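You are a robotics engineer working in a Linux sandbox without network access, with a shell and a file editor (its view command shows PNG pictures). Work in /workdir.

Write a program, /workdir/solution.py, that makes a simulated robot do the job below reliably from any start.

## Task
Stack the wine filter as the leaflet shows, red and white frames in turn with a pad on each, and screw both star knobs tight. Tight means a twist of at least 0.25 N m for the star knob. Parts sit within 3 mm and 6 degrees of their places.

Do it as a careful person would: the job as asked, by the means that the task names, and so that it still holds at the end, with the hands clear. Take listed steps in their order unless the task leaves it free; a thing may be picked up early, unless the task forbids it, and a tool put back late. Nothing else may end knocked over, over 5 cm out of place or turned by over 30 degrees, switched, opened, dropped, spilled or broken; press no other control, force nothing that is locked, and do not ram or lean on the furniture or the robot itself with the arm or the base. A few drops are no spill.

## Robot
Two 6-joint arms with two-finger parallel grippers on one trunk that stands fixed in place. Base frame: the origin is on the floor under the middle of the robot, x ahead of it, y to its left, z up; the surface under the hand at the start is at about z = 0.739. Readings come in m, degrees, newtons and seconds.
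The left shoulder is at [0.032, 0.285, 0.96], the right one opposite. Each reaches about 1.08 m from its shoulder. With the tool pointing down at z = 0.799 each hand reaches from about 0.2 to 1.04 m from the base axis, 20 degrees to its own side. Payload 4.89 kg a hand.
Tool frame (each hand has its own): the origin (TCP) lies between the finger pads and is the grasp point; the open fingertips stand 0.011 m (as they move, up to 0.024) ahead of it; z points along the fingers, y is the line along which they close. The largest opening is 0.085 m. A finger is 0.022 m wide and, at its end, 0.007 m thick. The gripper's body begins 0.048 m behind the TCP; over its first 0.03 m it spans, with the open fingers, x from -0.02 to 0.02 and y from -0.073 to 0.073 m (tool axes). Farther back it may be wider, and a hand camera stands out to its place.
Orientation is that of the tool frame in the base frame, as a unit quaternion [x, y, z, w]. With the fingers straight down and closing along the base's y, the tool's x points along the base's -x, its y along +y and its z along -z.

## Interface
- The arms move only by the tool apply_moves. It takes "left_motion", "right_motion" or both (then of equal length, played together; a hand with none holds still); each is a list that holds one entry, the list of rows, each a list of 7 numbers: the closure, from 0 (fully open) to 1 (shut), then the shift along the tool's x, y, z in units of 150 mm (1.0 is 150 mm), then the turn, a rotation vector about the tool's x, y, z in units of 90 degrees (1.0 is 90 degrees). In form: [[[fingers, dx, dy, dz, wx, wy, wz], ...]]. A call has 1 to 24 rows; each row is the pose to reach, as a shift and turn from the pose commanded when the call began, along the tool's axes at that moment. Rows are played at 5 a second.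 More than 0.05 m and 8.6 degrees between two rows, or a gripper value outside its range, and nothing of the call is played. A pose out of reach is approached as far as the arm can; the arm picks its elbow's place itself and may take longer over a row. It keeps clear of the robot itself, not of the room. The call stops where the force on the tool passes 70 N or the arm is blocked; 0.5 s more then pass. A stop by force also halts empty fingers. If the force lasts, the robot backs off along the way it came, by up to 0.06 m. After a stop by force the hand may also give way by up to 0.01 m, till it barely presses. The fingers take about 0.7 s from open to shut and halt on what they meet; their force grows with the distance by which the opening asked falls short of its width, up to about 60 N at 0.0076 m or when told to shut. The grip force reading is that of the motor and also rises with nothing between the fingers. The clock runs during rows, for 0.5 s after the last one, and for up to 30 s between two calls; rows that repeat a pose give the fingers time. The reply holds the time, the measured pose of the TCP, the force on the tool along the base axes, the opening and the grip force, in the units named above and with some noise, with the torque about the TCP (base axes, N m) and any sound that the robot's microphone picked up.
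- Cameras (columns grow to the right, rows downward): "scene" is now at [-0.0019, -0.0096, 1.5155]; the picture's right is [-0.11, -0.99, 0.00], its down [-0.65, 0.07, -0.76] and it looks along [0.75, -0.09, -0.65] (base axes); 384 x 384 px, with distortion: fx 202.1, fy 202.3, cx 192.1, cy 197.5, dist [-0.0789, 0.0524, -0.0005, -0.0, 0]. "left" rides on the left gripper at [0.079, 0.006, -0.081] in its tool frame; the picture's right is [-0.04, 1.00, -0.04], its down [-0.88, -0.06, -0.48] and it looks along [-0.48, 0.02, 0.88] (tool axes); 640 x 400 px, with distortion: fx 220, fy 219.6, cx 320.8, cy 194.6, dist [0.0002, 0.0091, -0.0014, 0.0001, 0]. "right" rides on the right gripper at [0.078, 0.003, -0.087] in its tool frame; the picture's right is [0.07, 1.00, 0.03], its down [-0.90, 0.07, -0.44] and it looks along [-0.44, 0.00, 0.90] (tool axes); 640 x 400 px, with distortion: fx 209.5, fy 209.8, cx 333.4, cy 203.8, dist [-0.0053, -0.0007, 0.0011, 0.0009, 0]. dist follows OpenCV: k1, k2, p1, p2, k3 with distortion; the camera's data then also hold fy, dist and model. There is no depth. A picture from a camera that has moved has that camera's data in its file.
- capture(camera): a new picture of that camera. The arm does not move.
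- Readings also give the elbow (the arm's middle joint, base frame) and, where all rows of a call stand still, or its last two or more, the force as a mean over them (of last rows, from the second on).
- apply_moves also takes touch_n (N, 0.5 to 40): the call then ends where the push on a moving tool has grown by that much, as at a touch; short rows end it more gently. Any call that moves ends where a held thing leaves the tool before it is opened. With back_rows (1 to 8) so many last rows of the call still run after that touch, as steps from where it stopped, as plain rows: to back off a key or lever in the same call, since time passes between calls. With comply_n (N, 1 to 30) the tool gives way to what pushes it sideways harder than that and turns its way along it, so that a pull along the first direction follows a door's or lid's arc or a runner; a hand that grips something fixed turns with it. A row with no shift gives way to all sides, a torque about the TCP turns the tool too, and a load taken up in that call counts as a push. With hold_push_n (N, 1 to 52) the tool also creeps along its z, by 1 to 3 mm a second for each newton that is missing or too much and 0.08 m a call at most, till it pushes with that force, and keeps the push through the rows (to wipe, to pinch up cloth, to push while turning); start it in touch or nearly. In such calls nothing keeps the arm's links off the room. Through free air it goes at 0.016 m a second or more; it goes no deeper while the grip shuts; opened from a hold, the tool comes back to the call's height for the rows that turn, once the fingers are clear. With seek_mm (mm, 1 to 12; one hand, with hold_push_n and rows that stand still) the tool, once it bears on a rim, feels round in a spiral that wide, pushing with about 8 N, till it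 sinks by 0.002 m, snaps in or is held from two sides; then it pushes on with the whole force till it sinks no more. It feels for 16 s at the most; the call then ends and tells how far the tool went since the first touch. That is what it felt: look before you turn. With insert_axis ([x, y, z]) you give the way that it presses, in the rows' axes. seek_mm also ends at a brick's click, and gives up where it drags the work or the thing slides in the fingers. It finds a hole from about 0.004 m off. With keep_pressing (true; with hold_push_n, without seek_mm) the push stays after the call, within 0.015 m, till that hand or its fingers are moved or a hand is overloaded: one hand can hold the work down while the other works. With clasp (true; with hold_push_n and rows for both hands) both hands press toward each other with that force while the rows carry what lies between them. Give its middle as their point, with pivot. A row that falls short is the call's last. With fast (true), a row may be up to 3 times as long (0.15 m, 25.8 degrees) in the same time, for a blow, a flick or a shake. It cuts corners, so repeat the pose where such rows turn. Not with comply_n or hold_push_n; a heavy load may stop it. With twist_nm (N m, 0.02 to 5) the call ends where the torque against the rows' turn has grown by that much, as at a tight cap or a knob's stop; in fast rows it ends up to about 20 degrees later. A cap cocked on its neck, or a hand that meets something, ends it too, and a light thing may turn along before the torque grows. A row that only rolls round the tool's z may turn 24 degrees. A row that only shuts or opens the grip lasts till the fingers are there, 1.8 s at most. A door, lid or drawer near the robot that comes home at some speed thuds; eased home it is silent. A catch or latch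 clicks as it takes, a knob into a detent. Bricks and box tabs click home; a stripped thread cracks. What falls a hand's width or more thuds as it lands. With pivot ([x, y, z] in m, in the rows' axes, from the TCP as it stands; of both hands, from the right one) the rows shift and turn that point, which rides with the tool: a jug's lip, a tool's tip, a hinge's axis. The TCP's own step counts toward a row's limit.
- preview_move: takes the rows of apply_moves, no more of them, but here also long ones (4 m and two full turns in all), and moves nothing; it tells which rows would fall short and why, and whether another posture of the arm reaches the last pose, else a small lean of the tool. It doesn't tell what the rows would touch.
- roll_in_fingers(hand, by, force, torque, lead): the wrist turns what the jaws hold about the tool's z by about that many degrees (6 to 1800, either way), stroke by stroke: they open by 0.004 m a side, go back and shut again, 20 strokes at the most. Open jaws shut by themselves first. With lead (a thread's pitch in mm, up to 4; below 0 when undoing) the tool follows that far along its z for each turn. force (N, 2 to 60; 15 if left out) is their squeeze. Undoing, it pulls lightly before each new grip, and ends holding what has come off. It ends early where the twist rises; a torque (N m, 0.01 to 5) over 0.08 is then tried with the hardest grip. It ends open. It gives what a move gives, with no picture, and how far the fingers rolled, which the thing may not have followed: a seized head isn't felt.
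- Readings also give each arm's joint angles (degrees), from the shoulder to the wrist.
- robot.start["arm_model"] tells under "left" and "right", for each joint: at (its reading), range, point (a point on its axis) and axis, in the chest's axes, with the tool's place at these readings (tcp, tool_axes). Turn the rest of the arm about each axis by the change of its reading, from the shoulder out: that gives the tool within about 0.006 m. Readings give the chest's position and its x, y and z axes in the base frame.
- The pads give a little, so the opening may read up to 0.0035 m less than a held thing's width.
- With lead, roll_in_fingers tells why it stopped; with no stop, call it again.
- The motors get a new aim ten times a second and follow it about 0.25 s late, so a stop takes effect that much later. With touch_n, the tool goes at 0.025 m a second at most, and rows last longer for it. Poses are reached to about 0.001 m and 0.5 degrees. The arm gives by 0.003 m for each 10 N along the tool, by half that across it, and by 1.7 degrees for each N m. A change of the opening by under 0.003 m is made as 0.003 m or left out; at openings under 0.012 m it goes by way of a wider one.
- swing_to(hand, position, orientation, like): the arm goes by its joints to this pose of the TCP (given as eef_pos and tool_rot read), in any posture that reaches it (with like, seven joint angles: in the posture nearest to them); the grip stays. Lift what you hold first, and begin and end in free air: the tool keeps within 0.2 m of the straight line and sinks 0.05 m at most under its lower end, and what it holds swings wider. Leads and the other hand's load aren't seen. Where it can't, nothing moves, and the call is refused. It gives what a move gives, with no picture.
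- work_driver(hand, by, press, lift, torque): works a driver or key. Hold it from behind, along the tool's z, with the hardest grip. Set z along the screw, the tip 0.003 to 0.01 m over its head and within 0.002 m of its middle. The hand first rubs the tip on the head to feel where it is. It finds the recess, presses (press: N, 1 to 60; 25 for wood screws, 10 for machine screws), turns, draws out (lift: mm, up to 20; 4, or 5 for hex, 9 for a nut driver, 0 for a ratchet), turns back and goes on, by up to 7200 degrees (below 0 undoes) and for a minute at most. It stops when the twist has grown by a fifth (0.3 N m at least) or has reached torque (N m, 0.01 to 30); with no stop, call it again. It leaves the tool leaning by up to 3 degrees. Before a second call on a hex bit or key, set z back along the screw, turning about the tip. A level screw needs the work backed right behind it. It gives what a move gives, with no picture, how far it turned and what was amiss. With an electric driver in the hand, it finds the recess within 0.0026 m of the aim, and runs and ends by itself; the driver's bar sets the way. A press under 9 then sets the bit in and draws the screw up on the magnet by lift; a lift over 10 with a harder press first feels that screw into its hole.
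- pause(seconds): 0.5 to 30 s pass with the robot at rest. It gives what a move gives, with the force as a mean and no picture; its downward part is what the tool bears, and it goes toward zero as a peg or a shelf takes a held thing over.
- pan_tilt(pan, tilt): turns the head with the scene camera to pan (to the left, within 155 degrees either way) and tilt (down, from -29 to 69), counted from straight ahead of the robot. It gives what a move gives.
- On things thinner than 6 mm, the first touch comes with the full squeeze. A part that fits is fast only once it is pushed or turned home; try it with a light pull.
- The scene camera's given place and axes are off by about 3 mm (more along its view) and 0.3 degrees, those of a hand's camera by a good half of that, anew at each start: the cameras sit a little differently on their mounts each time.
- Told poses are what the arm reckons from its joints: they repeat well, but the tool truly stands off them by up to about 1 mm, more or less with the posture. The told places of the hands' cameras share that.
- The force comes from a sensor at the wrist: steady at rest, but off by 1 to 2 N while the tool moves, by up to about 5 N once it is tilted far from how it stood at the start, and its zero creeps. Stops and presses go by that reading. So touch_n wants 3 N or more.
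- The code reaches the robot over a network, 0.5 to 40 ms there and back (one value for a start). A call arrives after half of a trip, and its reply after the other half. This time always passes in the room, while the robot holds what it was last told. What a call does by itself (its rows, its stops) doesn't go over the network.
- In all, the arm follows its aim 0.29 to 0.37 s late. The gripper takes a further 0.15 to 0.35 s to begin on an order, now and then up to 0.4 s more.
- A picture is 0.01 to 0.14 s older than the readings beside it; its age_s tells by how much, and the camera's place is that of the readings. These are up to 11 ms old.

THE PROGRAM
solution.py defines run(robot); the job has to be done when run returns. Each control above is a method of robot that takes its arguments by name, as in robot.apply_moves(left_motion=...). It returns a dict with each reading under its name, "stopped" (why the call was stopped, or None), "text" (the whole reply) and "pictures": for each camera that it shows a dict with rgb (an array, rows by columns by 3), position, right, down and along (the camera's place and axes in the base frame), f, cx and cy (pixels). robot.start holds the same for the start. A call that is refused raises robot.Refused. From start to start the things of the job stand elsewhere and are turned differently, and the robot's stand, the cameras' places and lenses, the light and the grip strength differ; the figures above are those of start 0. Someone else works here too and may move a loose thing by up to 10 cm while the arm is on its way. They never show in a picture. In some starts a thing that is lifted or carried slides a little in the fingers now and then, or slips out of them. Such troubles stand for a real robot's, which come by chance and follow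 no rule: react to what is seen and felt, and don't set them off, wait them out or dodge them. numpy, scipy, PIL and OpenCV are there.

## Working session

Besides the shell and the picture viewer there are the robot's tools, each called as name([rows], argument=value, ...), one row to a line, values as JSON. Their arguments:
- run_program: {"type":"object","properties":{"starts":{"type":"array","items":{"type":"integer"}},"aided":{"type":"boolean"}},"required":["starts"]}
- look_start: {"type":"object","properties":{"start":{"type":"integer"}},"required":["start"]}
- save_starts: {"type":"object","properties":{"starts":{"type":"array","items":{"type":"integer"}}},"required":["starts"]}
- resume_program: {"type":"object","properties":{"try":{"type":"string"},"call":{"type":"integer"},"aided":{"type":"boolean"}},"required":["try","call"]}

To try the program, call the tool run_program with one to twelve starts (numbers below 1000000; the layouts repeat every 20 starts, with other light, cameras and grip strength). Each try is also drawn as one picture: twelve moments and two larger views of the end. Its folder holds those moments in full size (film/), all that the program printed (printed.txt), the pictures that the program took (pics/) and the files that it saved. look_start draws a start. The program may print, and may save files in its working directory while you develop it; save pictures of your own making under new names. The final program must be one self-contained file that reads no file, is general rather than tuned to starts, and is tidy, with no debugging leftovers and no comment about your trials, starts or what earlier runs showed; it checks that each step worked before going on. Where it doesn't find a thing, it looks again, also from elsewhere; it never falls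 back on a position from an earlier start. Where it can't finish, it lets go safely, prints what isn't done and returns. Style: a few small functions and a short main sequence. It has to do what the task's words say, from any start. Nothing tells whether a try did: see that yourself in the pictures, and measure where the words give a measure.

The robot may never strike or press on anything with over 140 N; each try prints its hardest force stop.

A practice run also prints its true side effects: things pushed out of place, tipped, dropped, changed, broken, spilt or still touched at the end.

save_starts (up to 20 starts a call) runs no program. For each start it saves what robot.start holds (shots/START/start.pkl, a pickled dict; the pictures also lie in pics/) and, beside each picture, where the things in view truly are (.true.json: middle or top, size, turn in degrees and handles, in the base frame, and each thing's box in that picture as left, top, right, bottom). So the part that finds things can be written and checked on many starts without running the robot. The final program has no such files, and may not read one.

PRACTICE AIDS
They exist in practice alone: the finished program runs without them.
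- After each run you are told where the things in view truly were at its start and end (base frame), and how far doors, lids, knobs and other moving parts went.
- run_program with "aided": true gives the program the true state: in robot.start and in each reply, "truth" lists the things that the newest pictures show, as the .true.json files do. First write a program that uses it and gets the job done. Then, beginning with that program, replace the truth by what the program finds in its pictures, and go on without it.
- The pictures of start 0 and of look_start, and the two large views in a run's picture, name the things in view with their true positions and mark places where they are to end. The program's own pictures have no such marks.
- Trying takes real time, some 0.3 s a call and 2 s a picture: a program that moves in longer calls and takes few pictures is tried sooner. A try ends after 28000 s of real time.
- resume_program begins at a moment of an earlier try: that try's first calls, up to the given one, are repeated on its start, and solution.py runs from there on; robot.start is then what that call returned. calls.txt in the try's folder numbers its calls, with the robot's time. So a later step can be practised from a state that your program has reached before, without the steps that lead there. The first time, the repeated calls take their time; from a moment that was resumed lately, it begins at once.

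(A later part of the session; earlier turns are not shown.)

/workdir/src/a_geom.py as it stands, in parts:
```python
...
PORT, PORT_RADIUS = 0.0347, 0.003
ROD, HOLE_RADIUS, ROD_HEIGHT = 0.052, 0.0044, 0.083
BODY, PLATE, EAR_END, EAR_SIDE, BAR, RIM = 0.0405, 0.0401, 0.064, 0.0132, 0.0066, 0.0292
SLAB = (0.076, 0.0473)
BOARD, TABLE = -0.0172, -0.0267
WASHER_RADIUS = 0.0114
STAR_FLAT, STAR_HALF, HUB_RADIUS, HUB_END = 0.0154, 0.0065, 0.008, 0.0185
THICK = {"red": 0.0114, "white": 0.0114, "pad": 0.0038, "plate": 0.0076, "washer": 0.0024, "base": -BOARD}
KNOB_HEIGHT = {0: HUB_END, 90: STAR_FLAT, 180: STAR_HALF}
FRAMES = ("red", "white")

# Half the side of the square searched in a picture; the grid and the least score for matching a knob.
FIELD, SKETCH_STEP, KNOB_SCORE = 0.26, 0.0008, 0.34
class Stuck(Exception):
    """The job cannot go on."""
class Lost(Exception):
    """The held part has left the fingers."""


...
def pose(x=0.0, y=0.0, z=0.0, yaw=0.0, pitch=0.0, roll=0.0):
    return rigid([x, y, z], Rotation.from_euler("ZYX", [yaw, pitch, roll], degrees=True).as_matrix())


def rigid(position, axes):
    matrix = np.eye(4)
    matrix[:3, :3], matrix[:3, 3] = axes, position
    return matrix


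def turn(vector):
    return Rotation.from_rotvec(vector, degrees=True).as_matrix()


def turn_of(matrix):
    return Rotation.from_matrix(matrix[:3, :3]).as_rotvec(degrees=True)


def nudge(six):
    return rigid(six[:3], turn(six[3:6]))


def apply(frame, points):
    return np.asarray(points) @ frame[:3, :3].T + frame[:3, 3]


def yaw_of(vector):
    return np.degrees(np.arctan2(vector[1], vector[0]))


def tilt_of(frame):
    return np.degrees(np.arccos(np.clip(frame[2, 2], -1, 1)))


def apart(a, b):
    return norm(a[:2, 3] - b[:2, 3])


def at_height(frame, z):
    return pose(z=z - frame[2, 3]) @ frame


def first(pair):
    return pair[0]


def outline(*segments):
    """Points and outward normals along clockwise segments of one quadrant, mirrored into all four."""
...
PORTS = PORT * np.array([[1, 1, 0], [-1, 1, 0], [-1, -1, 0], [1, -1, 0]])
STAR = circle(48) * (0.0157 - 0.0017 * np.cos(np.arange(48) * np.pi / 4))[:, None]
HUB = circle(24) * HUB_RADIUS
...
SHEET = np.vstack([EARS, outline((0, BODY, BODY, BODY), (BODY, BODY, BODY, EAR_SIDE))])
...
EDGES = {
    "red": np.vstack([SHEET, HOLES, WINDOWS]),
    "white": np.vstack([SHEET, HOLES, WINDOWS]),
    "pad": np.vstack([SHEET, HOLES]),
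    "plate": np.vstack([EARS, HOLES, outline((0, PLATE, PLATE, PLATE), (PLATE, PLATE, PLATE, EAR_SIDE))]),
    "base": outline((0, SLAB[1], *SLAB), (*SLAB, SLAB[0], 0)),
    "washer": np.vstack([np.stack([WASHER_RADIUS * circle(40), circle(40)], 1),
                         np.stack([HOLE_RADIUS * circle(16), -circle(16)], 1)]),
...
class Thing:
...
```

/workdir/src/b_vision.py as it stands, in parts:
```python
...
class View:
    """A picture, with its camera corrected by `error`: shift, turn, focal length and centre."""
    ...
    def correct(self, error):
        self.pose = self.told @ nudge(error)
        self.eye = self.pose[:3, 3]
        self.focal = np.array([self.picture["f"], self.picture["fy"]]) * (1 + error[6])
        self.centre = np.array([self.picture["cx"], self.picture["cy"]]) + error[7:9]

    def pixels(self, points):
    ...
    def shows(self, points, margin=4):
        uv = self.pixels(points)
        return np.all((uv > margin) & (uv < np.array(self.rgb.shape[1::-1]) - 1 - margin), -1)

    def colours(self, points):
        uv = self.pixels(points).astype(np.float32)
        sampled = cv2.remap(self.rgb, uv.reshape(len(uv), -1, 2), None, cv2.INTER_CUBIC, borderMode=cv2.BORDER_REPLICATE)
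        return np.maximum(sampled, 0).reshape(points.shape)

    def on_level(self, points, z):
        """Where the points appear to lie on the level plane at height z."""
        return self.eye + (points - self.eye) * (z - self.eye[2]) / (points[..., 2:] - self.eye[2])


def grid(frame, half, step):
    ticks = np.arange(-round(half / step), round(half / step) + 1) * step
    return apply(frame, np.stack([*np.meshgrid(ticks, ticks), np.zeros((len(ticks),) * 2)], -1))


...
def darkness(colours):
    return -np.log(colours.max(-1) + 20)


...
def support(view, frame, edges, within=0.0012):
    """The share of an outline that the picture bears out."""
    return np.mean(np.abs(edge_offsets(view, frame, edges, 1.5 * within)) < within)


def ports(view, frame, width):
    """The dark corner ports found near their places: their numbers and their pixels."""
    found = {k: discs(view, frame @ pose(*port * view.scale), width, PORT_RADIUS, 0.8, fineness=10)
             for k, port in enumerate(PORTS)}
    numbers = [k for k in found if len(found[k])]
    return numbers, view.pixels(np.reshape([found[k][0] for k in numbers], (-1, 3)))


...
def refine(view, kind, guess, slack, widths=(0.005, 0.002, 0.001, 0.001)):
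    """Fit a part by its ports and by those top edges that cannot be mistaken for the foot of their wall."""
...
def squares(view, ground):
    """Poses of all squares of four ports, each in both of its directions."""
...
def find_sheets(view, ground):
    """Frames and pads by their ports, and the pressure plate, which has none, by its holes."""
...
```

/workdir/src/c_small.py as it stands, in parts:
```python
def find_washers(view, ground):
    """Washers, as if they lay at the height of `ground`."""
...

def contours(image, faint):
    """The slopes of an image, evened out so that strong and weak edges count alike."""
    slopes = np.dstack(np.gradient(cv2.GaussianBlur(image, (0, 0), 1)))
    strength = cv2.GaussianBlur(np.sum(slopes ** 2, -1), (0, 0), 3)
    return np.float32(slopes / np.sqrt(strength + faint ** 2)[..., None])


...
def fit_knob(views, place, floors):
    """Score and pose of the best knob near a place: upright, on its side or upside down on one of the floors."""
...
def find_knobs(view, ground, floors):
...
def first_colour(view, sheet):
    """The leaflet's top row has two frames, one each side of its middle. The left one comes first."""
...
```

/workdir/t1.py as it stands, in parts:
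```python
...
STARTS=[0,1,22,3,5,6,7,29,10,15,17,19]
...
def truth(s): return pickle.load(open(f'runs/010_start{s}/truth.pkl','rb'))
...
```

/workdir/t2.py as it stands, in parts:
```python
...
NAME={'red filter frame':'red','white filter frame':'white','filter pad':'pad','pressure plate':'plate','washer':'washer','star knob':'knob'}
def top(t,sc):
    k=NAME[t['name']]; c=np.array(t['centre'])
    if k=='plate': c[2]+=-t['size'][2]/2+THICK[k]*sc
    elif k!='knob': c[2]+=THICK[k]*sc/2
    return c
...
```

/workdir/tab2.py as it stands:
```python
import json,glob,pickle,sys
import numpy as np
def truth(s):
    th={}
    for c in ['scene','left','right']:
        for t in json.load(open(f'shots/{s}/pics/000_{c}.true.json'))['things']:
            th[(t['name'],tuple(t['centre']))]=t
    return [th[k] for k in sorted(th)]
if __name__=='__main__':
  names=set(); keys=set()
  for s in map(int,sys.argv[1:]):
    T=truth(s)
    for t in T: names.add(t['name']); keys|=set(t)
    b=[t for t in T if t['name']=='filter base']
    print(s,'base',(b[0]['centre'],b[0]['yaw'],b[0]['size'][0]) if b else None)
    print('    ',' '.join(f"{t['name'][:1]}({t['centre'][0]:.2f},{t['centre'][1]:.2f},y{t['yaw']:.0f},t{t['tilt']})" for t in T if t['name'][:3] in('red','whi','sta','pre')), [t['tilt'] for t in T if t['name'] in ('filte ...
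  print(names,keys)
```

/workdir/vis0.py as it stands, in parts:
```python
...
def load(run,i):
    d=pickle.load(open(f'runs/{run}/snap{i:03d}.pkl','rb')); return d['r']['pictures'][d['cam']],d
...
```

View /workdir/m.png

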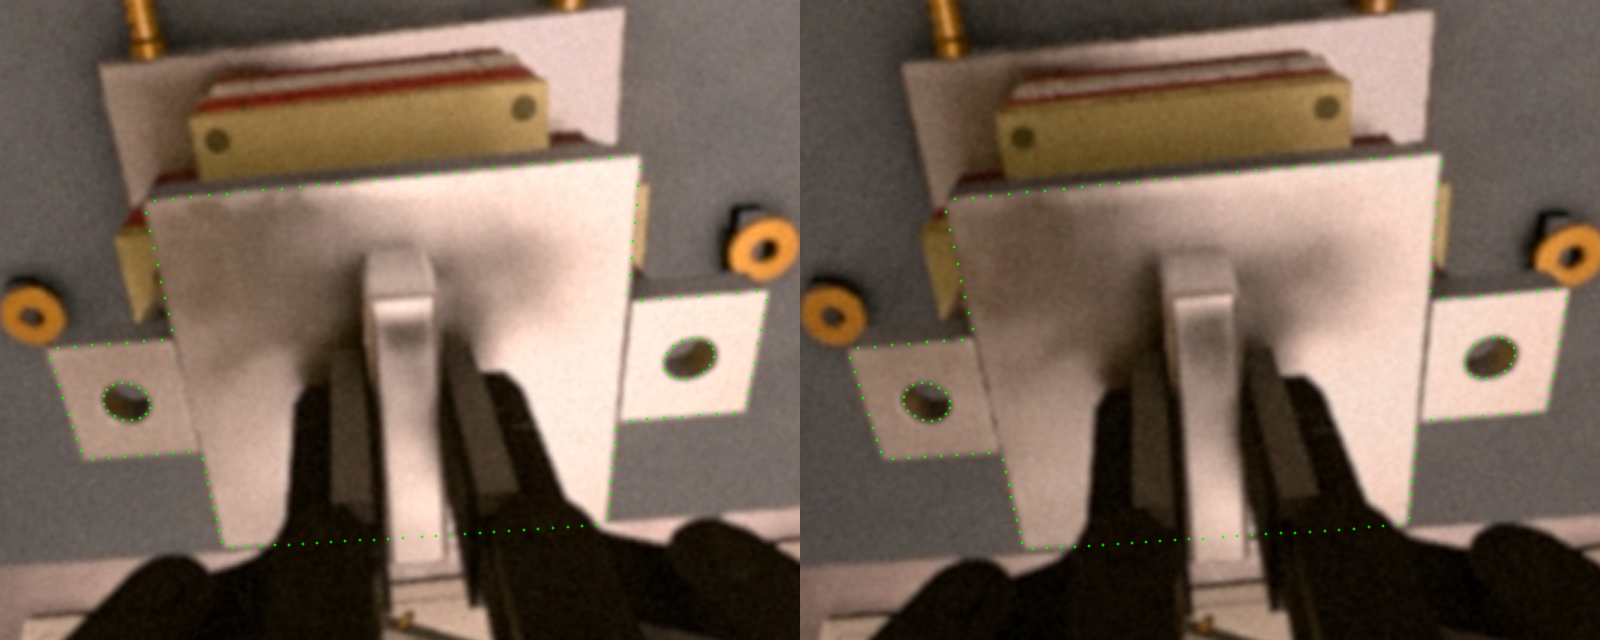

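```bash
cd /workdir; cat > src/d_move.py <<'EOF'


# ---------------------------------------------------------------- moving

TIP, WIDEST = 0.023, 0.0853
DOWN = pose(pitch=180)


class Arm:
    """One arm. `aim` is the pose it was last told, `tcp` the one it reads; it travels at the height `ceiling`."""

    def __init__(self, robot, side):
        self.robot, self.side, self.sign = robot, side, 1 if side == "left" else -1
        self.root = np.array([0.06, 0.42 * self.sign, 0.96])
        self.home = pose(0.35, 0.6 * self.sign, 1.03) @ DOWN
        self.camera_error, self.opening, self.ceiling, self.other = np.zeros(9), WIDEST, 0.97, None
        self.read(robot.start)
        self.aim = self.tcp

    def read(self, reply):
        position, quaternion, self.width, self.force, self.torque = (
            np.array(reply[f"{self.side}_{name}"]) for name in ("eef_pos", "tool_rot", "width", "contact_force", "ft_torque"))
        self.tcp = rigid(position, Rotation.from_quat(quaternion).as_matrix())

    def posture(self, tool):
        """Where the forearm ends for a tool pose, and how far the last joint is rolled."""
        wrist = apply(tool, [0, 0, -0.242])
        ahead = (wrist - self.root)[:2]
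        heading = np.arctan2(ahead[1], ahead[0]) + self.sign * np.arcsin(min(0.127 / norm(ahead), 1))
        sideways = np.array([-np.sin(heading), np.cos(heading), 0])
        link = np.cross(tool[:3, 2], sideways)
        roll = np.degrees(np.arctan2(link @ tool[:3, 1], -link @ tool[:3, 0]))
        return wrist - 0.1 * link / norm(link) + self.sign * 0.127 * sideways, roll

    def stretch(self, tool):
        return norm(self.posture(tool)[0] - self.root)

    def reaches(self, tool):
        wrist = tool @ pose(z=-0.242)
        return (self.stretch(tool) < 0.805 and abs(self.posture(tool)[1]) < 165 and wrist[0, 3] > 0.3
                and min(apart(tool, self.other.home), apart(wrist, self.other.home)) > 0.27)

    def above(self, tool):
        tool = at_height(tool, max(tool[2, 3], self.ceiling))
        while self.stretch(tool) > 0.808:
            tool = pose(*0.005 * (self.root - tool[:3, 3])[:2]) @ tool
        return tool

    def line(self, start, goal, step=0.045):
        """Poses on the way to a goal, turning the way round that the last joint allows."""
        change = goal[:3, :3] @ start[:3, :3].T
        yaw = 2 * np.degrees(np.arctan2(*Rotation.from_matrix(change).as_quat()[2:]))
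        yaw += 360 * round((self.posture(start)[1] - self.posture(goal)[1] - yaw) / 360)
        lean, shift = turn_of(turn([0, 0, -yaw]) @ change), goal[:3, 3] - start[:3, 3]
        count = int(max(norm(shift) / step, np.hypot(yaw, norm(lean)) / 8)) + 1
        return [rigid(start[:3, 3] + t * shift, turn([0, 0, t * yaw]) @ turn(t * lean) @ start[:3, :3])
                for t in np.arange(1, count + 1) / count]

    def play(self, poses, **options):
        """Go through the poses; tell whether something stopped the hand."""
        for part in np.array_split(np.array(poses), (len(poses) + 21) // 22):
            rows = [np.r_[1 - self.opening / WIDEST, row[:3, 3] / 0.15, turn_of(row) / 90].tolist()
                    for row in inv(self.aim) @ part]
            reply = self.robot.apply_moves(**{f"{self.side}_motion": [rows]}, **options)
            self.read(reply)
            if reply["stopped"]:
                passed = [p for a, b in zip([self.aim, *part], part) for p in self.line(a, b, 0.0003)]
                self.aim = min(passed, key=lambda p: gap(p, self.tcp))
                if "left the tool" in reply["stopped"]:
                    raise Lost("it left the fingers")
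                return True
            self.aim = part[-1]
        return False

    def move(self, goal, step=0.045, **options):
        return self.play(self.line(self.aim, goal, step), **options)

    def grip(self, opening):
        self.opening = np.clip(opening, 0, WIDEST)
        self.play([self.aim] * 4)

    def travel(self, goal, opening=None):
        """Up, over and down through free air."""
        if self.aim[2, 3] < self.ceiling - 0.01:
            clear = pose(z=0.01) @ self.aim
            self.play(self.line(self.aim, clear, 0.006) + self.line(clear, self.above(self.aim), 0.03))
        self.opening = self.opening if opening is None else opening
        over = self.above(goal)
        for _ in range(3):
            self.play(self.line(self.aim, over) + [over] + self.line(over, goal, 0.03))
            drift = inv(self.aim) @ self.tcp
            if gap(self.aim, self.tcp) < 0.004 and gap(self.aim, goal) < 0.001:
                self.aim = self.aim @ nudge(0.4 * np.r_[drift[:3, 3], turn_of(drift)])
                return
            self.aim = self.tcp
        raise Lost(f"the {self.side} hand does not get to its goal")

    def park(self):
        if gap(self.aim, self.home) > 0.02:
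            self.travel(self.home, WIDEST)

    def viewpoint(self, place, aside=0.0, height=0.15, ahead=0.04):
        """A tool pose to look at a place along its x; the hand leans as much as its reach demands."""
        axis = np.cross([0, 0, 1], self.root - place[:3, 3])
        for lean in range(0, 45, 3):
            leaning = rigid(place[:3, 3], turn(lean * axis / norm(axis)) @ place[:3, :3])
            tool = leaning @ pose(ahead, aside, height) @ DOWN
            if self.stretch(at_height(tool, max(tool[2, 3], self.ceiling))) < 0.805:
                break
        return self.above(tool)

    def look(self, scale, tool=None):
        if tool is not None:
            self.other.park()
            self.travel(tool, WIDEST)
        return View(self.robot.capture(camera=self.side)["pictures"][self.side], self.camera_error, scale)
EOF
cat > src/e_bench.py <<'EOF'


# ---------------------------------------------------------------- finding things

class Bench:
    """What is known of the work. `base` lies on the base's top between the rods, with y away from the robot."""

    def __init__(self, robot):
        self.main, self.helper = Arm(robot, "left"), Arm(robot, "right")
        self.main.other, self.helper.other = self.helper, self.main
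        self.base, self.scale = pose(z=0.739 - TABLE, yaw=-90), 1.0
        self.overview = self.overview_bias = None
        self.things, self.fitted, self.bare = [], [], []

    def at(self, x, y, z=0.0, yaw=0.0):
        return self.base @ pose(x, y, z * self.scale, yaw)

    def floors(self):
        return [self.at(0, 0, z)[2, 3] for z in (TABLE, BOARD)]

    def ground(self, view, z):
        """The level patch at height z that a view shows best."""
        level = self.at(0, 0, z)
        return rigid(view.on_level(view.eye + 2 * view.pose[:3, 2] - [0, 0, 1], level[2, 3]), level[:3, :3])

    def nearest_arm(self, place):
        tool = rigid(place[:3, 3], DOWN[:3, :3])
        return self.main if self.main.reaches(tool) else min(self.main, self.helper, key=lambda arm: arm.stretch(tool))


def find_base(bench):
    """The base is the one square of ports with a wide slab round it."""
    for x, y in itertools.product((0.72, 0.6, 0.8), (0.05, -0.2, 0.25)):
        arm = bench.main if y > 0 else bench.helper
        view = arm.look(1.0, arm.above(pose(x, y) @ DOWN))
        for both in squares(view, bench.ground(view, 0)):
            slab, frame = max(((support(view, f, EDGES["base"], 0.002), f) for f in both), key=first)
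            if slab > 0.7 and slab > max(support(view, f, SHEET, 0.002) for f in both) + 0.15:
                return pose(*frame[:3, 3], yaw_of(frame[:3, 0]) % 180 - 180)
    raise Stuck("the filter base is not to be seen")


def sight_ports(bench, arm, stations):
    """The base's ports as the arm sees them from each station: yaw, shift aside and height."""
    for yaw, aside, height in stations:
        view = arm.look(1.0, arm.viewpoint(bench.at(0, 0, 0, 90 + yaw), aside, height, 0.03))
        for frame, _ in squares(view, bench.base):
            if apart(frame, bench.base) < 0.03:
                frame = min((frame @ pose(yaw=90 * k) for k in range(4)), key=lambda f: gap(f, bench.base))
                yield arm, view, *ports(view, frame, 0.002)


def calibrate(bench):
    """Find the base's pose, the kit's scale and the errors of both cameras, by pictures and one touch."""
    main, helper = sorted((bench.main, bench.helper), key=lambda arm: arm.stretch(bench.at(0, 0, 0.1, 90) @ DOWN))
    bench.main, bench.helper = main, helper
    main.ceiling = helper.ceiling = bench.base[2, 3] + 0.135
    sightings = list(sight_ports(bench, helper, [(0, 0, 0.15), (0, 0.14 * helper.sign, 0.15)]))
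    sightings += sight_ports(bench, main, [(0, 0.1, 0.13), (0, -0.1, 0.13), (90, 0, 0.13), (0, 0, 0.21), (-90, 0, 0.13)])
    main.travel(bench.at(0, 0, TIP + 0.02) @ DOWN, 0.0)
    main.move(bench.at(0, 0, TIP - 0.02) @ DOWN, 0.0015, touch_n=3)
    main.move(pose(z=0.004) @ main.aim)
    if len(sightings) < 4 or not main.move(pose(z=-0.008) @ main.aim, 0.0007, touch_n=3):
        raise Stuck("the filter base cannot be measured")
    start = at_height(bench.base, main.tcp[2, 3] - TIP - 0.0005)
    slack = np.array([0.003] * 3 + [0.2] * 3 + [0.003, 1, 1])

    def misfit(x):
        bench.base, bench.scale = start @ pose(*x[:2] / 100, 0, x[2]), 1 + x[3] / 100
        main.camera_error, helper.camera_error = x[4:13] * slack, x[13:] * slack
        rows = [x[4:]]
        for arm, view, numbers, seen in sightings:
            view.correct(arm.camera_error)
            rows.append((view.pixels(apply(bench.base, PORTS[numbers] * bench.scale)) - seen).ravel()
                        / (0.2 if arm is main else 0.5))
        return np.concatenate(rows)

    misfit(least_squares(misfit, np.zeros(22)).x)
    main.ceiling = helper.ceiling = bench.base[2, 3] + 0.15
    bench.overview = main.viewpoint(bench.at(0, 0, 0, 90), ahead=0.07)
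    bench.overview_bias = inv(see_base(bench, main.look(bench.scale, bench.overview))) @ bench.base


def see_base(bench, view):
    return refine(view, "corners", bench.base, [0.005, 0.005, 0, 0, 0, 3])


def note(bench, view):
    """Remember the loose things that a view shows, and return them."""
    ground, seen = bench.ground(view, -0.0075), []
    for thing in find_sheets(view, ground) + find_washers(view, ground) + find_knobs(view, ground, bench.floors()):
        x, y, _ = apply(inv(bench.base), thing.pose[:3, 3])
        on_base = abs(x) < 0.085 and -0.08 < y < 0.055 if thing.kind in SMALL else np.hypot(x, y) < 0.005
        if y < LEAFLET and not on_base:
            bench.things = [t for t in bench.things if t.kind != thing.kind or apart(t.pose, thing.pose) > 0.03] + [thing]
            seen.append(thing)
    return [thing for thing in seen if thing in bench.things]


def is_bare(view, spot):
    points = grid(spot, 0.08, 0.002)
    slopes = np.gradient(cv2.GaussianBlur(darkness(view.colours(points)), (0, 0), 1))
    return view.shows(points).all() and np.hypot(*slopes).max() < 0.06


def survey(bench, shift=0.0):
    """Look over the whole bench for parts, and for bare spots in front of the base to set parts down on."""
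    spots = [bench.at(x, y, TABLE) for y in (-0.21, -0.26) for x in np.linspace(-0.24, 0.24, 7)]
    rows, views = [0.13 - shift, -shift, -0.13 - shift, -0.26 - shift], []
    for column in (0.33 + shift, shift, -0.33 - shift):
        rows.reverse()
        arm = min(bench.main, bench.helper, key=lambda a: norm(a.root - bench.at(column * bench.main.sign, 0)[:3, 3]))
        for row in rows:
            views.append(arm.look(bench.scale, arm.viewpoint(bench.at(column * bench.main.sign, row, 0, 90), height=0.18)))
            note(bench, views[-1])
    bench.bare = [spot for spot in spots if any(is_bare(view, spot) for view in views)]


def read_leaflet(bench):
    """The colours of the frames from the bottom up."""
    for aside in (0, 0.06, -0.06):
        tool = bench.at(aside, 0.12, 0.26, 90) @ pose(pitch=-40) @ DOWN
        colour = first_colour(bench.main.look(bench.scale, bench.main.above(tool)), bench.at(0, 0.2, TABLE) @ pose(roll=63))
        if colour:
            return 2 * (FRAMES if colour == FRAMES[0] else FRAMES[::-1])
    raise Stuck("the leaflet cannot be read")


def examine(bench, thing):
    """Look closely at a thing; return it as it lies now, or None if it is not there."""
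    arm, place = bench.nearest_arm(thing.pose), pose(*thing.pose[:2, 3], bench.base[2, 3], yaw_of(bench.base[:3, 1]))
    asides = (0.16 * arm.sign, -0.16 * arm.sign, 0) if thing.kind in SMALL else (0,)
    views = [arm.look(bench.scale, arm.viewpoint(place, aside)) for aside in asides]
    bench.things.remove(thing)
    near = [t for t in note(bench, views[-1]) if t.kind == thing.kind and apart(t.pose, thing.pose) < 0.04]
    if thing.kind not in SMALL:
        return near[0] if near else None
    bench.things = [t for t in bench.things if t not in near]
    guess = (near + [thing])[0].pose
    if thing.kind == "knob":
        score, frame = fit_knob(views, guess[:3, 3], bench.floors())
        found = Thing("knob", frame) if score > KNOB_SCORE else None
    else:
        found = triangulate_washer(views, guess)
    bench.things += [found] if found else []
    return found


def locate(bench, kind):
    """The nearest loose thing of a kind, freshly seen."""
    for shift in (None, 0.06, 0.0):
        if shift is not None:
            survey(bench, shift)
        for _ in range(6):
            known = [thing for thing in bench.things if thing.kind == kind]
            thing = known and examine(bench, min(known, key=lambda t: apart(t.pose, bench.at(-0.05 * bench.main.sign, -0.23))))
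            if thing:
                return thing
    raise Stuck(f"no loose {NAMES[kind]} is to be seen")
EOF
cat > src/f_plan.py <<'EOF'


# ---------------------------------------------------------------- choosing a grasp

# Ways to hold a thing: x, y, heading of the tool's x, depth of the fingertips, width, cost,
# and the leans with which it can go on the rods. Each also counts turned by 180 degrees.
LEANS = (0, -10, 10, -20, 20, -30, 30, -45, -60)
FRAME_HOLDS = [(0, 0, 0, 0.009, 2 * BAR, 0, LEANS[:3])] + [
    (x, y, heading, 0.009, width, 15, ())
    for x, y, width in ((0, PORT, BODY - RIM), (0.055, 0, 2 * EAR_SIDE)) for heading in (0, 180)]
HOLDS = {
    "red": FRAME_HOLDS,
    "white": FRAME_HOLDS,
    "pad": [(0.056, 0, 180, 0.0065, 2 * EAR_SIDE, 0, (0, -10, -20, -30)), (0.056, 0, 0, 0.0065, 2 * EAR_SIDE, 0, ())],
    "plate": [(0, 0, 90, -0.003, 0.0112, 0, LEANS[:7])] + [(0.055, 0, h, 0.007, 2 * EAR_SIDE, 30, ()) for h in (0, 180)],
    "washer": [(0, 0, 90, 0.005, 0.0224, 0, LEANS[:7]), (0, 0, 0, 0.002, 0.0224, 60, (0,))],
    0: [(0, 0, heading, 0.0065, 2 * STAR_FLAT, 0, (0,)) for heading in (0, 60, 120)],
    90: [(0, 0, 90, 0.012, 0.034, 0, ())],
    180: [(0, 0, heading, 0.0055, 2 * STAR_FLAT, 0, ()) for heading in (0, 60, 120)],
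}


@dataclass
class Grasp:
    """`tool` is the tool's pose in the thing's frame; `direct` tells whether the thing can go on the rods so."""
    arm: Arm
    tool: np.ndarray
    width: float
    cost: float
    direct: bool


def attitude(knob):
    return 90 * round(tilt_of(knob) / 90)


def obstacles(bench, but):
    """Top points of everything that stands on the bench."""
    shapes = {"knob": np.vstack([STAR + [0, 0, STAR_HALF], HUB - [0, 0, HUB_END]]),
              "plate": np.vstack([SHEET[:, 0], np.linspace([0, -0.028, 0.018], [0, 0.028, 0.018], 9)])}
    things = [t for t in bench.things if t is not but] + [Thing(t.kind, bench.base @ t.pose) for t in bench.fitted[-2:]]
    fixed = [[x, LEAFLET + 0.5 * z, TABLE + z] for x in np.arange(-0.27, 0.27, 0.01) for z in np.arange(0, 0.27, 0.015)]
    fixed += [[side * ROD, y, z] for side in (1, -1) for y, z in ((0.004, ROD_HEIGHT), (-0.004, ROD_HEIGHT), (-0.066, 0))]
    return np.vstack([apply(bench.base, np.vstack([fixed, EDGES["base"][:, 0] * bench.scale]))] + [
        apply(t.pose, bench.scale * (shapes[t.kind] if t.kind in shapes else EDGES[t.kind][:, 0])) for t in things])


def risk(bench, arm, tool, width, tops):
    """A cost for a tool pose that grows as the hand, a set of balls, comes near anything; infinite if it cannot be."""
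    if not arm.reaches(tool):
        return np.inf
    y = width / 2 + 0.007
    half = [(0.007, y + 0.004, 0.019, 0.004), (-0.007, y + 0.004, 0.019, 0.004), (0, y + 0.004, 0.019, 0.004),
            (0, y + 0.004, 0, 0.011), (0, y + 0.014, -0.03, 0.017), (0, 0.045, -0.068, 0.024), (0.085, 0.025, -0.1, 0.03),
            (0, 0, -0.07, 0.022), (0, 0, -0.12, 0.045), (0, 0, -0.18, 0.05), (0, 0, -0.242, 0.065)]
    balls = np.vstack([half, np.multiply(half, [1, -1, 1, 1])])
    centres, radii = np.vstack([apply(tool, balls[:, :3]), arm.posture(tool)[0]]), np.r_[balls[:, 3], 0.065]
    offsets = np.maximum(centres[:, None] - tops[norm(tops - tool[:3, 3], axis=1) < 0.4], [-np.inf, -np.inf, 0])
    room = min(np.min(norm(offsets, axis=2) - radii[:, None], initial=1),
               np.min((centres[:, 2] - radii)[radii > 0.015]) - bench.floors()[1])
    return np.inf if room < -0.006 else 10000 * max(0.003 - room, 0) + abs(arm.posture(tool)[1]) / 20


def grasps(bench, thing, tops):
    """All grasps of a thing that an arm can make, the best first."""
    key = attitude(thing.pose) if thing.kind == "knob" else thing.kind
    level, found = pose(roll=-key if thing.kind == "knob" else 0), []
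    for arm, hold, lean, half_turn in itertools.product((bench.main, bench.helper), HOLDS[key], LEANS, (0, 180)):
        x, y, heading, depth, width, cost, good_leans = hold
        sine = np.sin(np.radians(lean))
        tool = (level @ pose(yaw=half_turn) @ pose(x * bench.scale, y * bench.scale, 0, heading)
                @ pose(-0.012 * sine, 0, 0.011 * abs(sine) - depth, 0, lean, 180) @ pose(z=-TIP))
        direct = arm is bench.main and lean in good_leans
        cost += abs(lean) + 80 * (not direct) + risk(bench, arm, thing.pose @ tool, width, tops)
        if cost < np.inf:
            found.append(Grasp(arm, tool, width * bench.scale, cost, direct))
    return sorted(found, key=lambda grasp: grasp.cost)


def resting_place(bench, thing, grasp, tops, tip=0):
    """Where to set a thing down for a new grasp, a knob tipped about the line of the fingers; None if nowhere."""
    if thing.kind == "knob":
        lying = rigid([0, 0, 0], turn(tip * (thing.pose @ grasp.tool)[:3, 1]) @ thing.pose[:3, :3])
        lying = at_height(lying, KNOB_HEIGHT[attitude(lying)] * bench.scale)
        if tip and attitude(lying) >= attitude(thing.pose) or (lying @ grasp.tool)[2, 2] > -0.45:
            return None
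    else:
        lying = pose(z=THICK[thing.kind] * bench.scale)
    options = [(np.inf, None)]
    for spot, yaw in itertools.product(bench.bare, range(0, 360, 30)):
        place = spot @ pose(yaw=yaw) @ lying
        if bench.main.reaches(spot @ pose(yaw=90) @ DOWN) and norm(tops[:, :2] - spot[:2, 3], axis=1).min() > 0.085:
            cost = 100 * apart(spot, bench.base) + 30 * abs(np.sin(np.radians(yaw))) * (thing.kind != "knob")
            options.append((cost + risk(bench, grasp.arm, place @ grasp.tool, grasp.width, tops), place))
    return min(options, key=first)[1]


def plan(bench, thing):
    """A grasp, and the place to set the thing down first if it cannot go on the rods with that grasp."""
    tops = obstacles(bench, thing)
    options = grasps(bench, thing, tops)
    tipped = itertools.product(options, (90, -90)) if thing.kind == "knob" and attitude(thing.pose) else []
    for grasp, tip in [*tipped, *itertools.product(options, [0])]:
        place = None if grasp.direct else resting_place(bench, thing, grasp, tops, tip)
        if grasp.direct or place is not None:
            return grasp, place
    raise Lost("no hand can take it")
EOF
python3 - <<'EOF'
s=open('/workdir/src/a_geom.py').read()
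s=s.replace('''def at_height(''','''def gap(a, b):
    """How far two poses differ, a degree counting as a millimetre."""
    return norm(a[:3, 3] - b[:3, 3]) + norm(turn_of(inv(a) @ b)) / 1000


def at_height(''')
s=s.replace('''FRAMES = ("red", "white")
''','''FRAMES, SMALL = ("red", "white"), ("washer", "knob")
NAMES = {"red": "red frame", "white": "white frame", "pad": "pad", "plate": "pressure plate", "washer": "washer",
         "knob": "star knob"}
''')
s=s.replace("BOARD, TABLE = -0.0172, -0.0267","BOARD, TABLE, LEAFLET = -0.0172, -0.0267, 0.19")
s=s.replace('"base": -BOARD}','"corners": -BOARD}')
s=s.replace('''    "washer": np.vstack([np.stack([WASH''','''    "corners": outline((0.06, SLAB[1], *SLAB), (*SLAB, SLAB[0], 0.024)),
    "washer": np.vstack([np.stack([WASH''')
s=s.replace('"""The held part has left the fingers."""','"""A try at one part has failed; it can be tried anew."""')
open('/workdir/src/a_geom.py','w').write(s)
s=open('/workdir/src/c_small.py').read()
s=s.replace('''def contours(''','''def triangulate_washer(views, guess):
    rays = [(view.eye, washer.pose[:3, 3] - view.eye) for view in views for washer in find_washers(view, guess)
            if apart(washer.pose, guess) < 0.025]
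    if len(rays) < 2:
        return None
    middle = least_squares(lambda p: np.concatenate([np.cross(p - eye, ray) / norm(ray) for eye, ray in rays]), guess[:3, 3])
    return Thing("washer", rigid(middle.x, guess[:3, :3])) if np.abs(middle.fun).max() < 0.002 else None


def contours(''')
open('/workdir/src/c_small.py','w').write(s)
EOF
sed -i "1s|.*|import glob\nexec(''.join(open(f).read() for f in sorted(glob.glob('src/*.py'))))|" t1.py
cat > t11.py <<'EOF'
from t2 import *
import tab2
class R: start=pickle.load(open('shots/0/start.pkl','rb'))
def setup(T):
    B=[t for t in T if t['name']=='filter base']
    if not B: return None
    B=B[0]; b=Bench(R); sc=b.scale=B['size'][0]/.152
    b.base=at_height(pose(*B['centre'],B['yaw'])@pose(y=.0103*sc),B['foot_top_z'][0]-BOARD*sc)
    b.main,b.helper=sorted((b.main,b.helper),key=lambda arm: arm.stretch(b.at(0, 0, 0.1, 90) @ DOWN))
    b.bare=[b.at(x, y, TABLE) for y in (-0.21, -0.26) for x in np.linspace(-0.24, 0.24, 7)]
    for t in T:
        k=NAME.get(t['name'])
        if k=='knob': b.things.append(Thing(k,pose(*t['centre'],t['yaw'],roll=90*round(t['tilt']/90))@pose(z=.006)))
        elif k: b.things.append(Thing(k,pose(*top(t,sc),t['yaw'] if k!='washer' else B['yaw'])))
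    return b
for s in range(40):
    b=setup(truth(s) if s in STARTS else tab2.truth(s))
    if not b: continue
    out=[]; t0=time.time()
    for th in list(b.things):
        steps=[]; p0=th.pose
        for n in range(5):
            try: g,place=plan(b,th)
            except Lost: steps.append('FAIL%s'%np.round(th.pose[:2,3],2)); break
            tool=th.pose@g.tool; tipp=apply(g.tool,[0,0,TIP])
            steps.append('%s%d%s/c%d'%(g.arm.side[0],round(180-tilt_of(tool)),'e' if abs(tipp[0])>.03 else 's' if abs(tipp[1])>.03 else '',g.cost-80*(not g.direct)))
            if place is None: break
            th.pose=place
            if th.kind=='knob' and attitude(place)==90: th.pose=pose(*place[:3,3],yaw_of(place[:3,2])+90,roll=90)
        if len(steps)>1 or g.cost>10 or 'FAIL' in steps[0]: out.append(th.kind+':'+'>'.join(steps))
        th.pose=p0
    print(s,b.main.side[0],len(b.things),'%.1fs'%(time.time()-t0),*out)
EOF
python3 t11.py
```

```text
0 r 13 2.6s red:l0/c3>r0/c3 pad:r0e/c0>r0e/c3 red:l10/c10>r0/c3 pad:l0e/c1>r0e/c3 pad:r10e/c18 plate:l45/c52>r0/c1 washer:r10/c11
1 l 13 1.7s white:r30/c31>l0/c3 white:l10/c12 pad:l30e/c36 knob:r30/c30>l30/c31>l0/c0
2 l 13 3.2s knob:l30/c31>l30/c30>l0/c0 white:r0/c0>l0/c2 white:r0/c3>l0/c2
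3 l 13 1.0s white:FAIL[ 1.01 -0.16]
4 r 13 2.3s pad:r30e/c36 red:l0/c3>r0/c2 red:l10/c13>r0/c2 knob:l0/c0>r0/c0
5 r 13 1.8s red:l0/c0>r0/c2 red:l30e/c46>r0/c2 pad:r20e/c26 knob:l0/c0>r0/c0
6 l 13 2.0s white:r10/c10>l0/c2 white:r0/c0>l0/c2
7 l 13 2.0s white:r0/c3>l0/c3 pad:l0e/c0>l0e/c3
8 r 13 1.9s red:l0/c0>r0/c3
9 r 13 2.4s pad:r20e/c26 red:l0/c4>r0/c3 red:l0e/c15>r0/c3 knob:r30/c30>r30/c30>r0/c1
10 r 13 2.1s red:l0/c0>r0/c2 white:l0/c0>r0/c2
11 l 13 1.9s pad:l30e/c36 plate:l10/c17 washer:l10/c11 white:r0/c3>l0/c2 white:r0/c0>l0/c2
12 l 13 1.7s pad:l10e/c17 red:l10/c12 white:r0/c0>l0/c3
13 l 13 1.9s white:r0/c0>l0/c3 white:r0/c3>l0/c3
14 l 13 2.0s white:r0/c4>l0/c2
15 r 13 1.3s red:r10/c10 red:l30/c30>r0/c3
16 r 12 1.7s pad:r0e/c0>r0e/c2 pad:r0e/c0>r0e/c2 pad:r30e/c36 red:r10/c14 red:l10/c14>r0/c3
17 l 13 2.2s white:r0/c2>l0/c3 white:r0/c4>l0/c3 pad:r0e/c1>l0e/c2 plate:l10/c41
18 r 13 2.3s pad:l0e/c1>r0e/c2 red:l0/c2>r0/c2 knob:l0/c1>r0/c0 white:r10/c11
19 l 13 2.1s white:r10/c11>l0/c2 white:r0/c2>l0/c2 pad:r0e/c1>l0e/c2 plate:l20/c51 washer:l10/c11
21 l 13 1.6s pad:l30e/c36 knob:r30/c30>l30/c32>l0/c0 white:l10/c12 white:r30/c31>l0/c3
22 l 13 2.6s white:r0/c3>l0/c2 white:r0/c0>l0/c2 knob:r45/c121>l0/c0
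23 l 12 0.9s white:FAIL[ 1.01 -0.16]
24 r 13 2.3s pad:r30e/c36 red:l0/c3>r0/c2 red:l10/c13>r0/c2 knob:l0/c0>r0/c0
25 r 13 1.8s pad:r20e/c26 red:l0/c0>r0/c2 red:l30e/c46>r0/c2 knob:l0/c0>r0/c0
26 l 13 1.9s white:r0/c0>l0/c2 white:r10/c10>l0/c2
27 l 13 2.0s pad:l0e/c0>l0e/c3 white:r0/c3>l0/c3
28 r 13 1.8s red:l0/c0>r0/c3
29 r 13 2.0s red:l0/c4>r0/c3 red:l0e/c15>r0/c3 pad:r20e/c26 knob:l30/c30>r0/c1
30 r 13 2.2s red:l0/c0>r0/c2 white:l0/c0>r0/c2
31 l 13 2.0s pad:l30e/c36 plate:l10/c17 washer:l10/c11 white:r0/c3>l0/c2 white:r0/c0>l0/c2
32 l 13 1.7s pad:l10e/c17 red:l10/c12 white:r0/c0>l0/c3
33 l 13 2.0s white:r0/c0>l0/c3 white:r0/c3>l0/c3
34 l 13 2.1s white:r0/c4>l0/c2
35 r 13 1.6s red:r10/c10 red:l30/c30>r0/c3
36 r 13 2.1s pad:r0e/c0>r0e/c2 pad:r0e/c0>r0e/c2 pad:r30e/c36 red:r10/c14 red:l10/c14>r0/c3
37 l 13 2.5s pad:r0e/c1>l0e/c2 plate:l10/c41 white:r0/c4>l0/c3 white:r0/c2>l0/c3
38 r 13 2.9s pad:l0e/c1>r0e/c2 red:l0/c2>r0/c2 knob:l0/c1>r0/c0 white:r10/c11
39 l 13 2.4s pad:r0e/c1>l0e/c2 plate:l20/c51 washer:l10/c11 white:r0/c2>l0/c2 white:r10/c11>l0/c2
```

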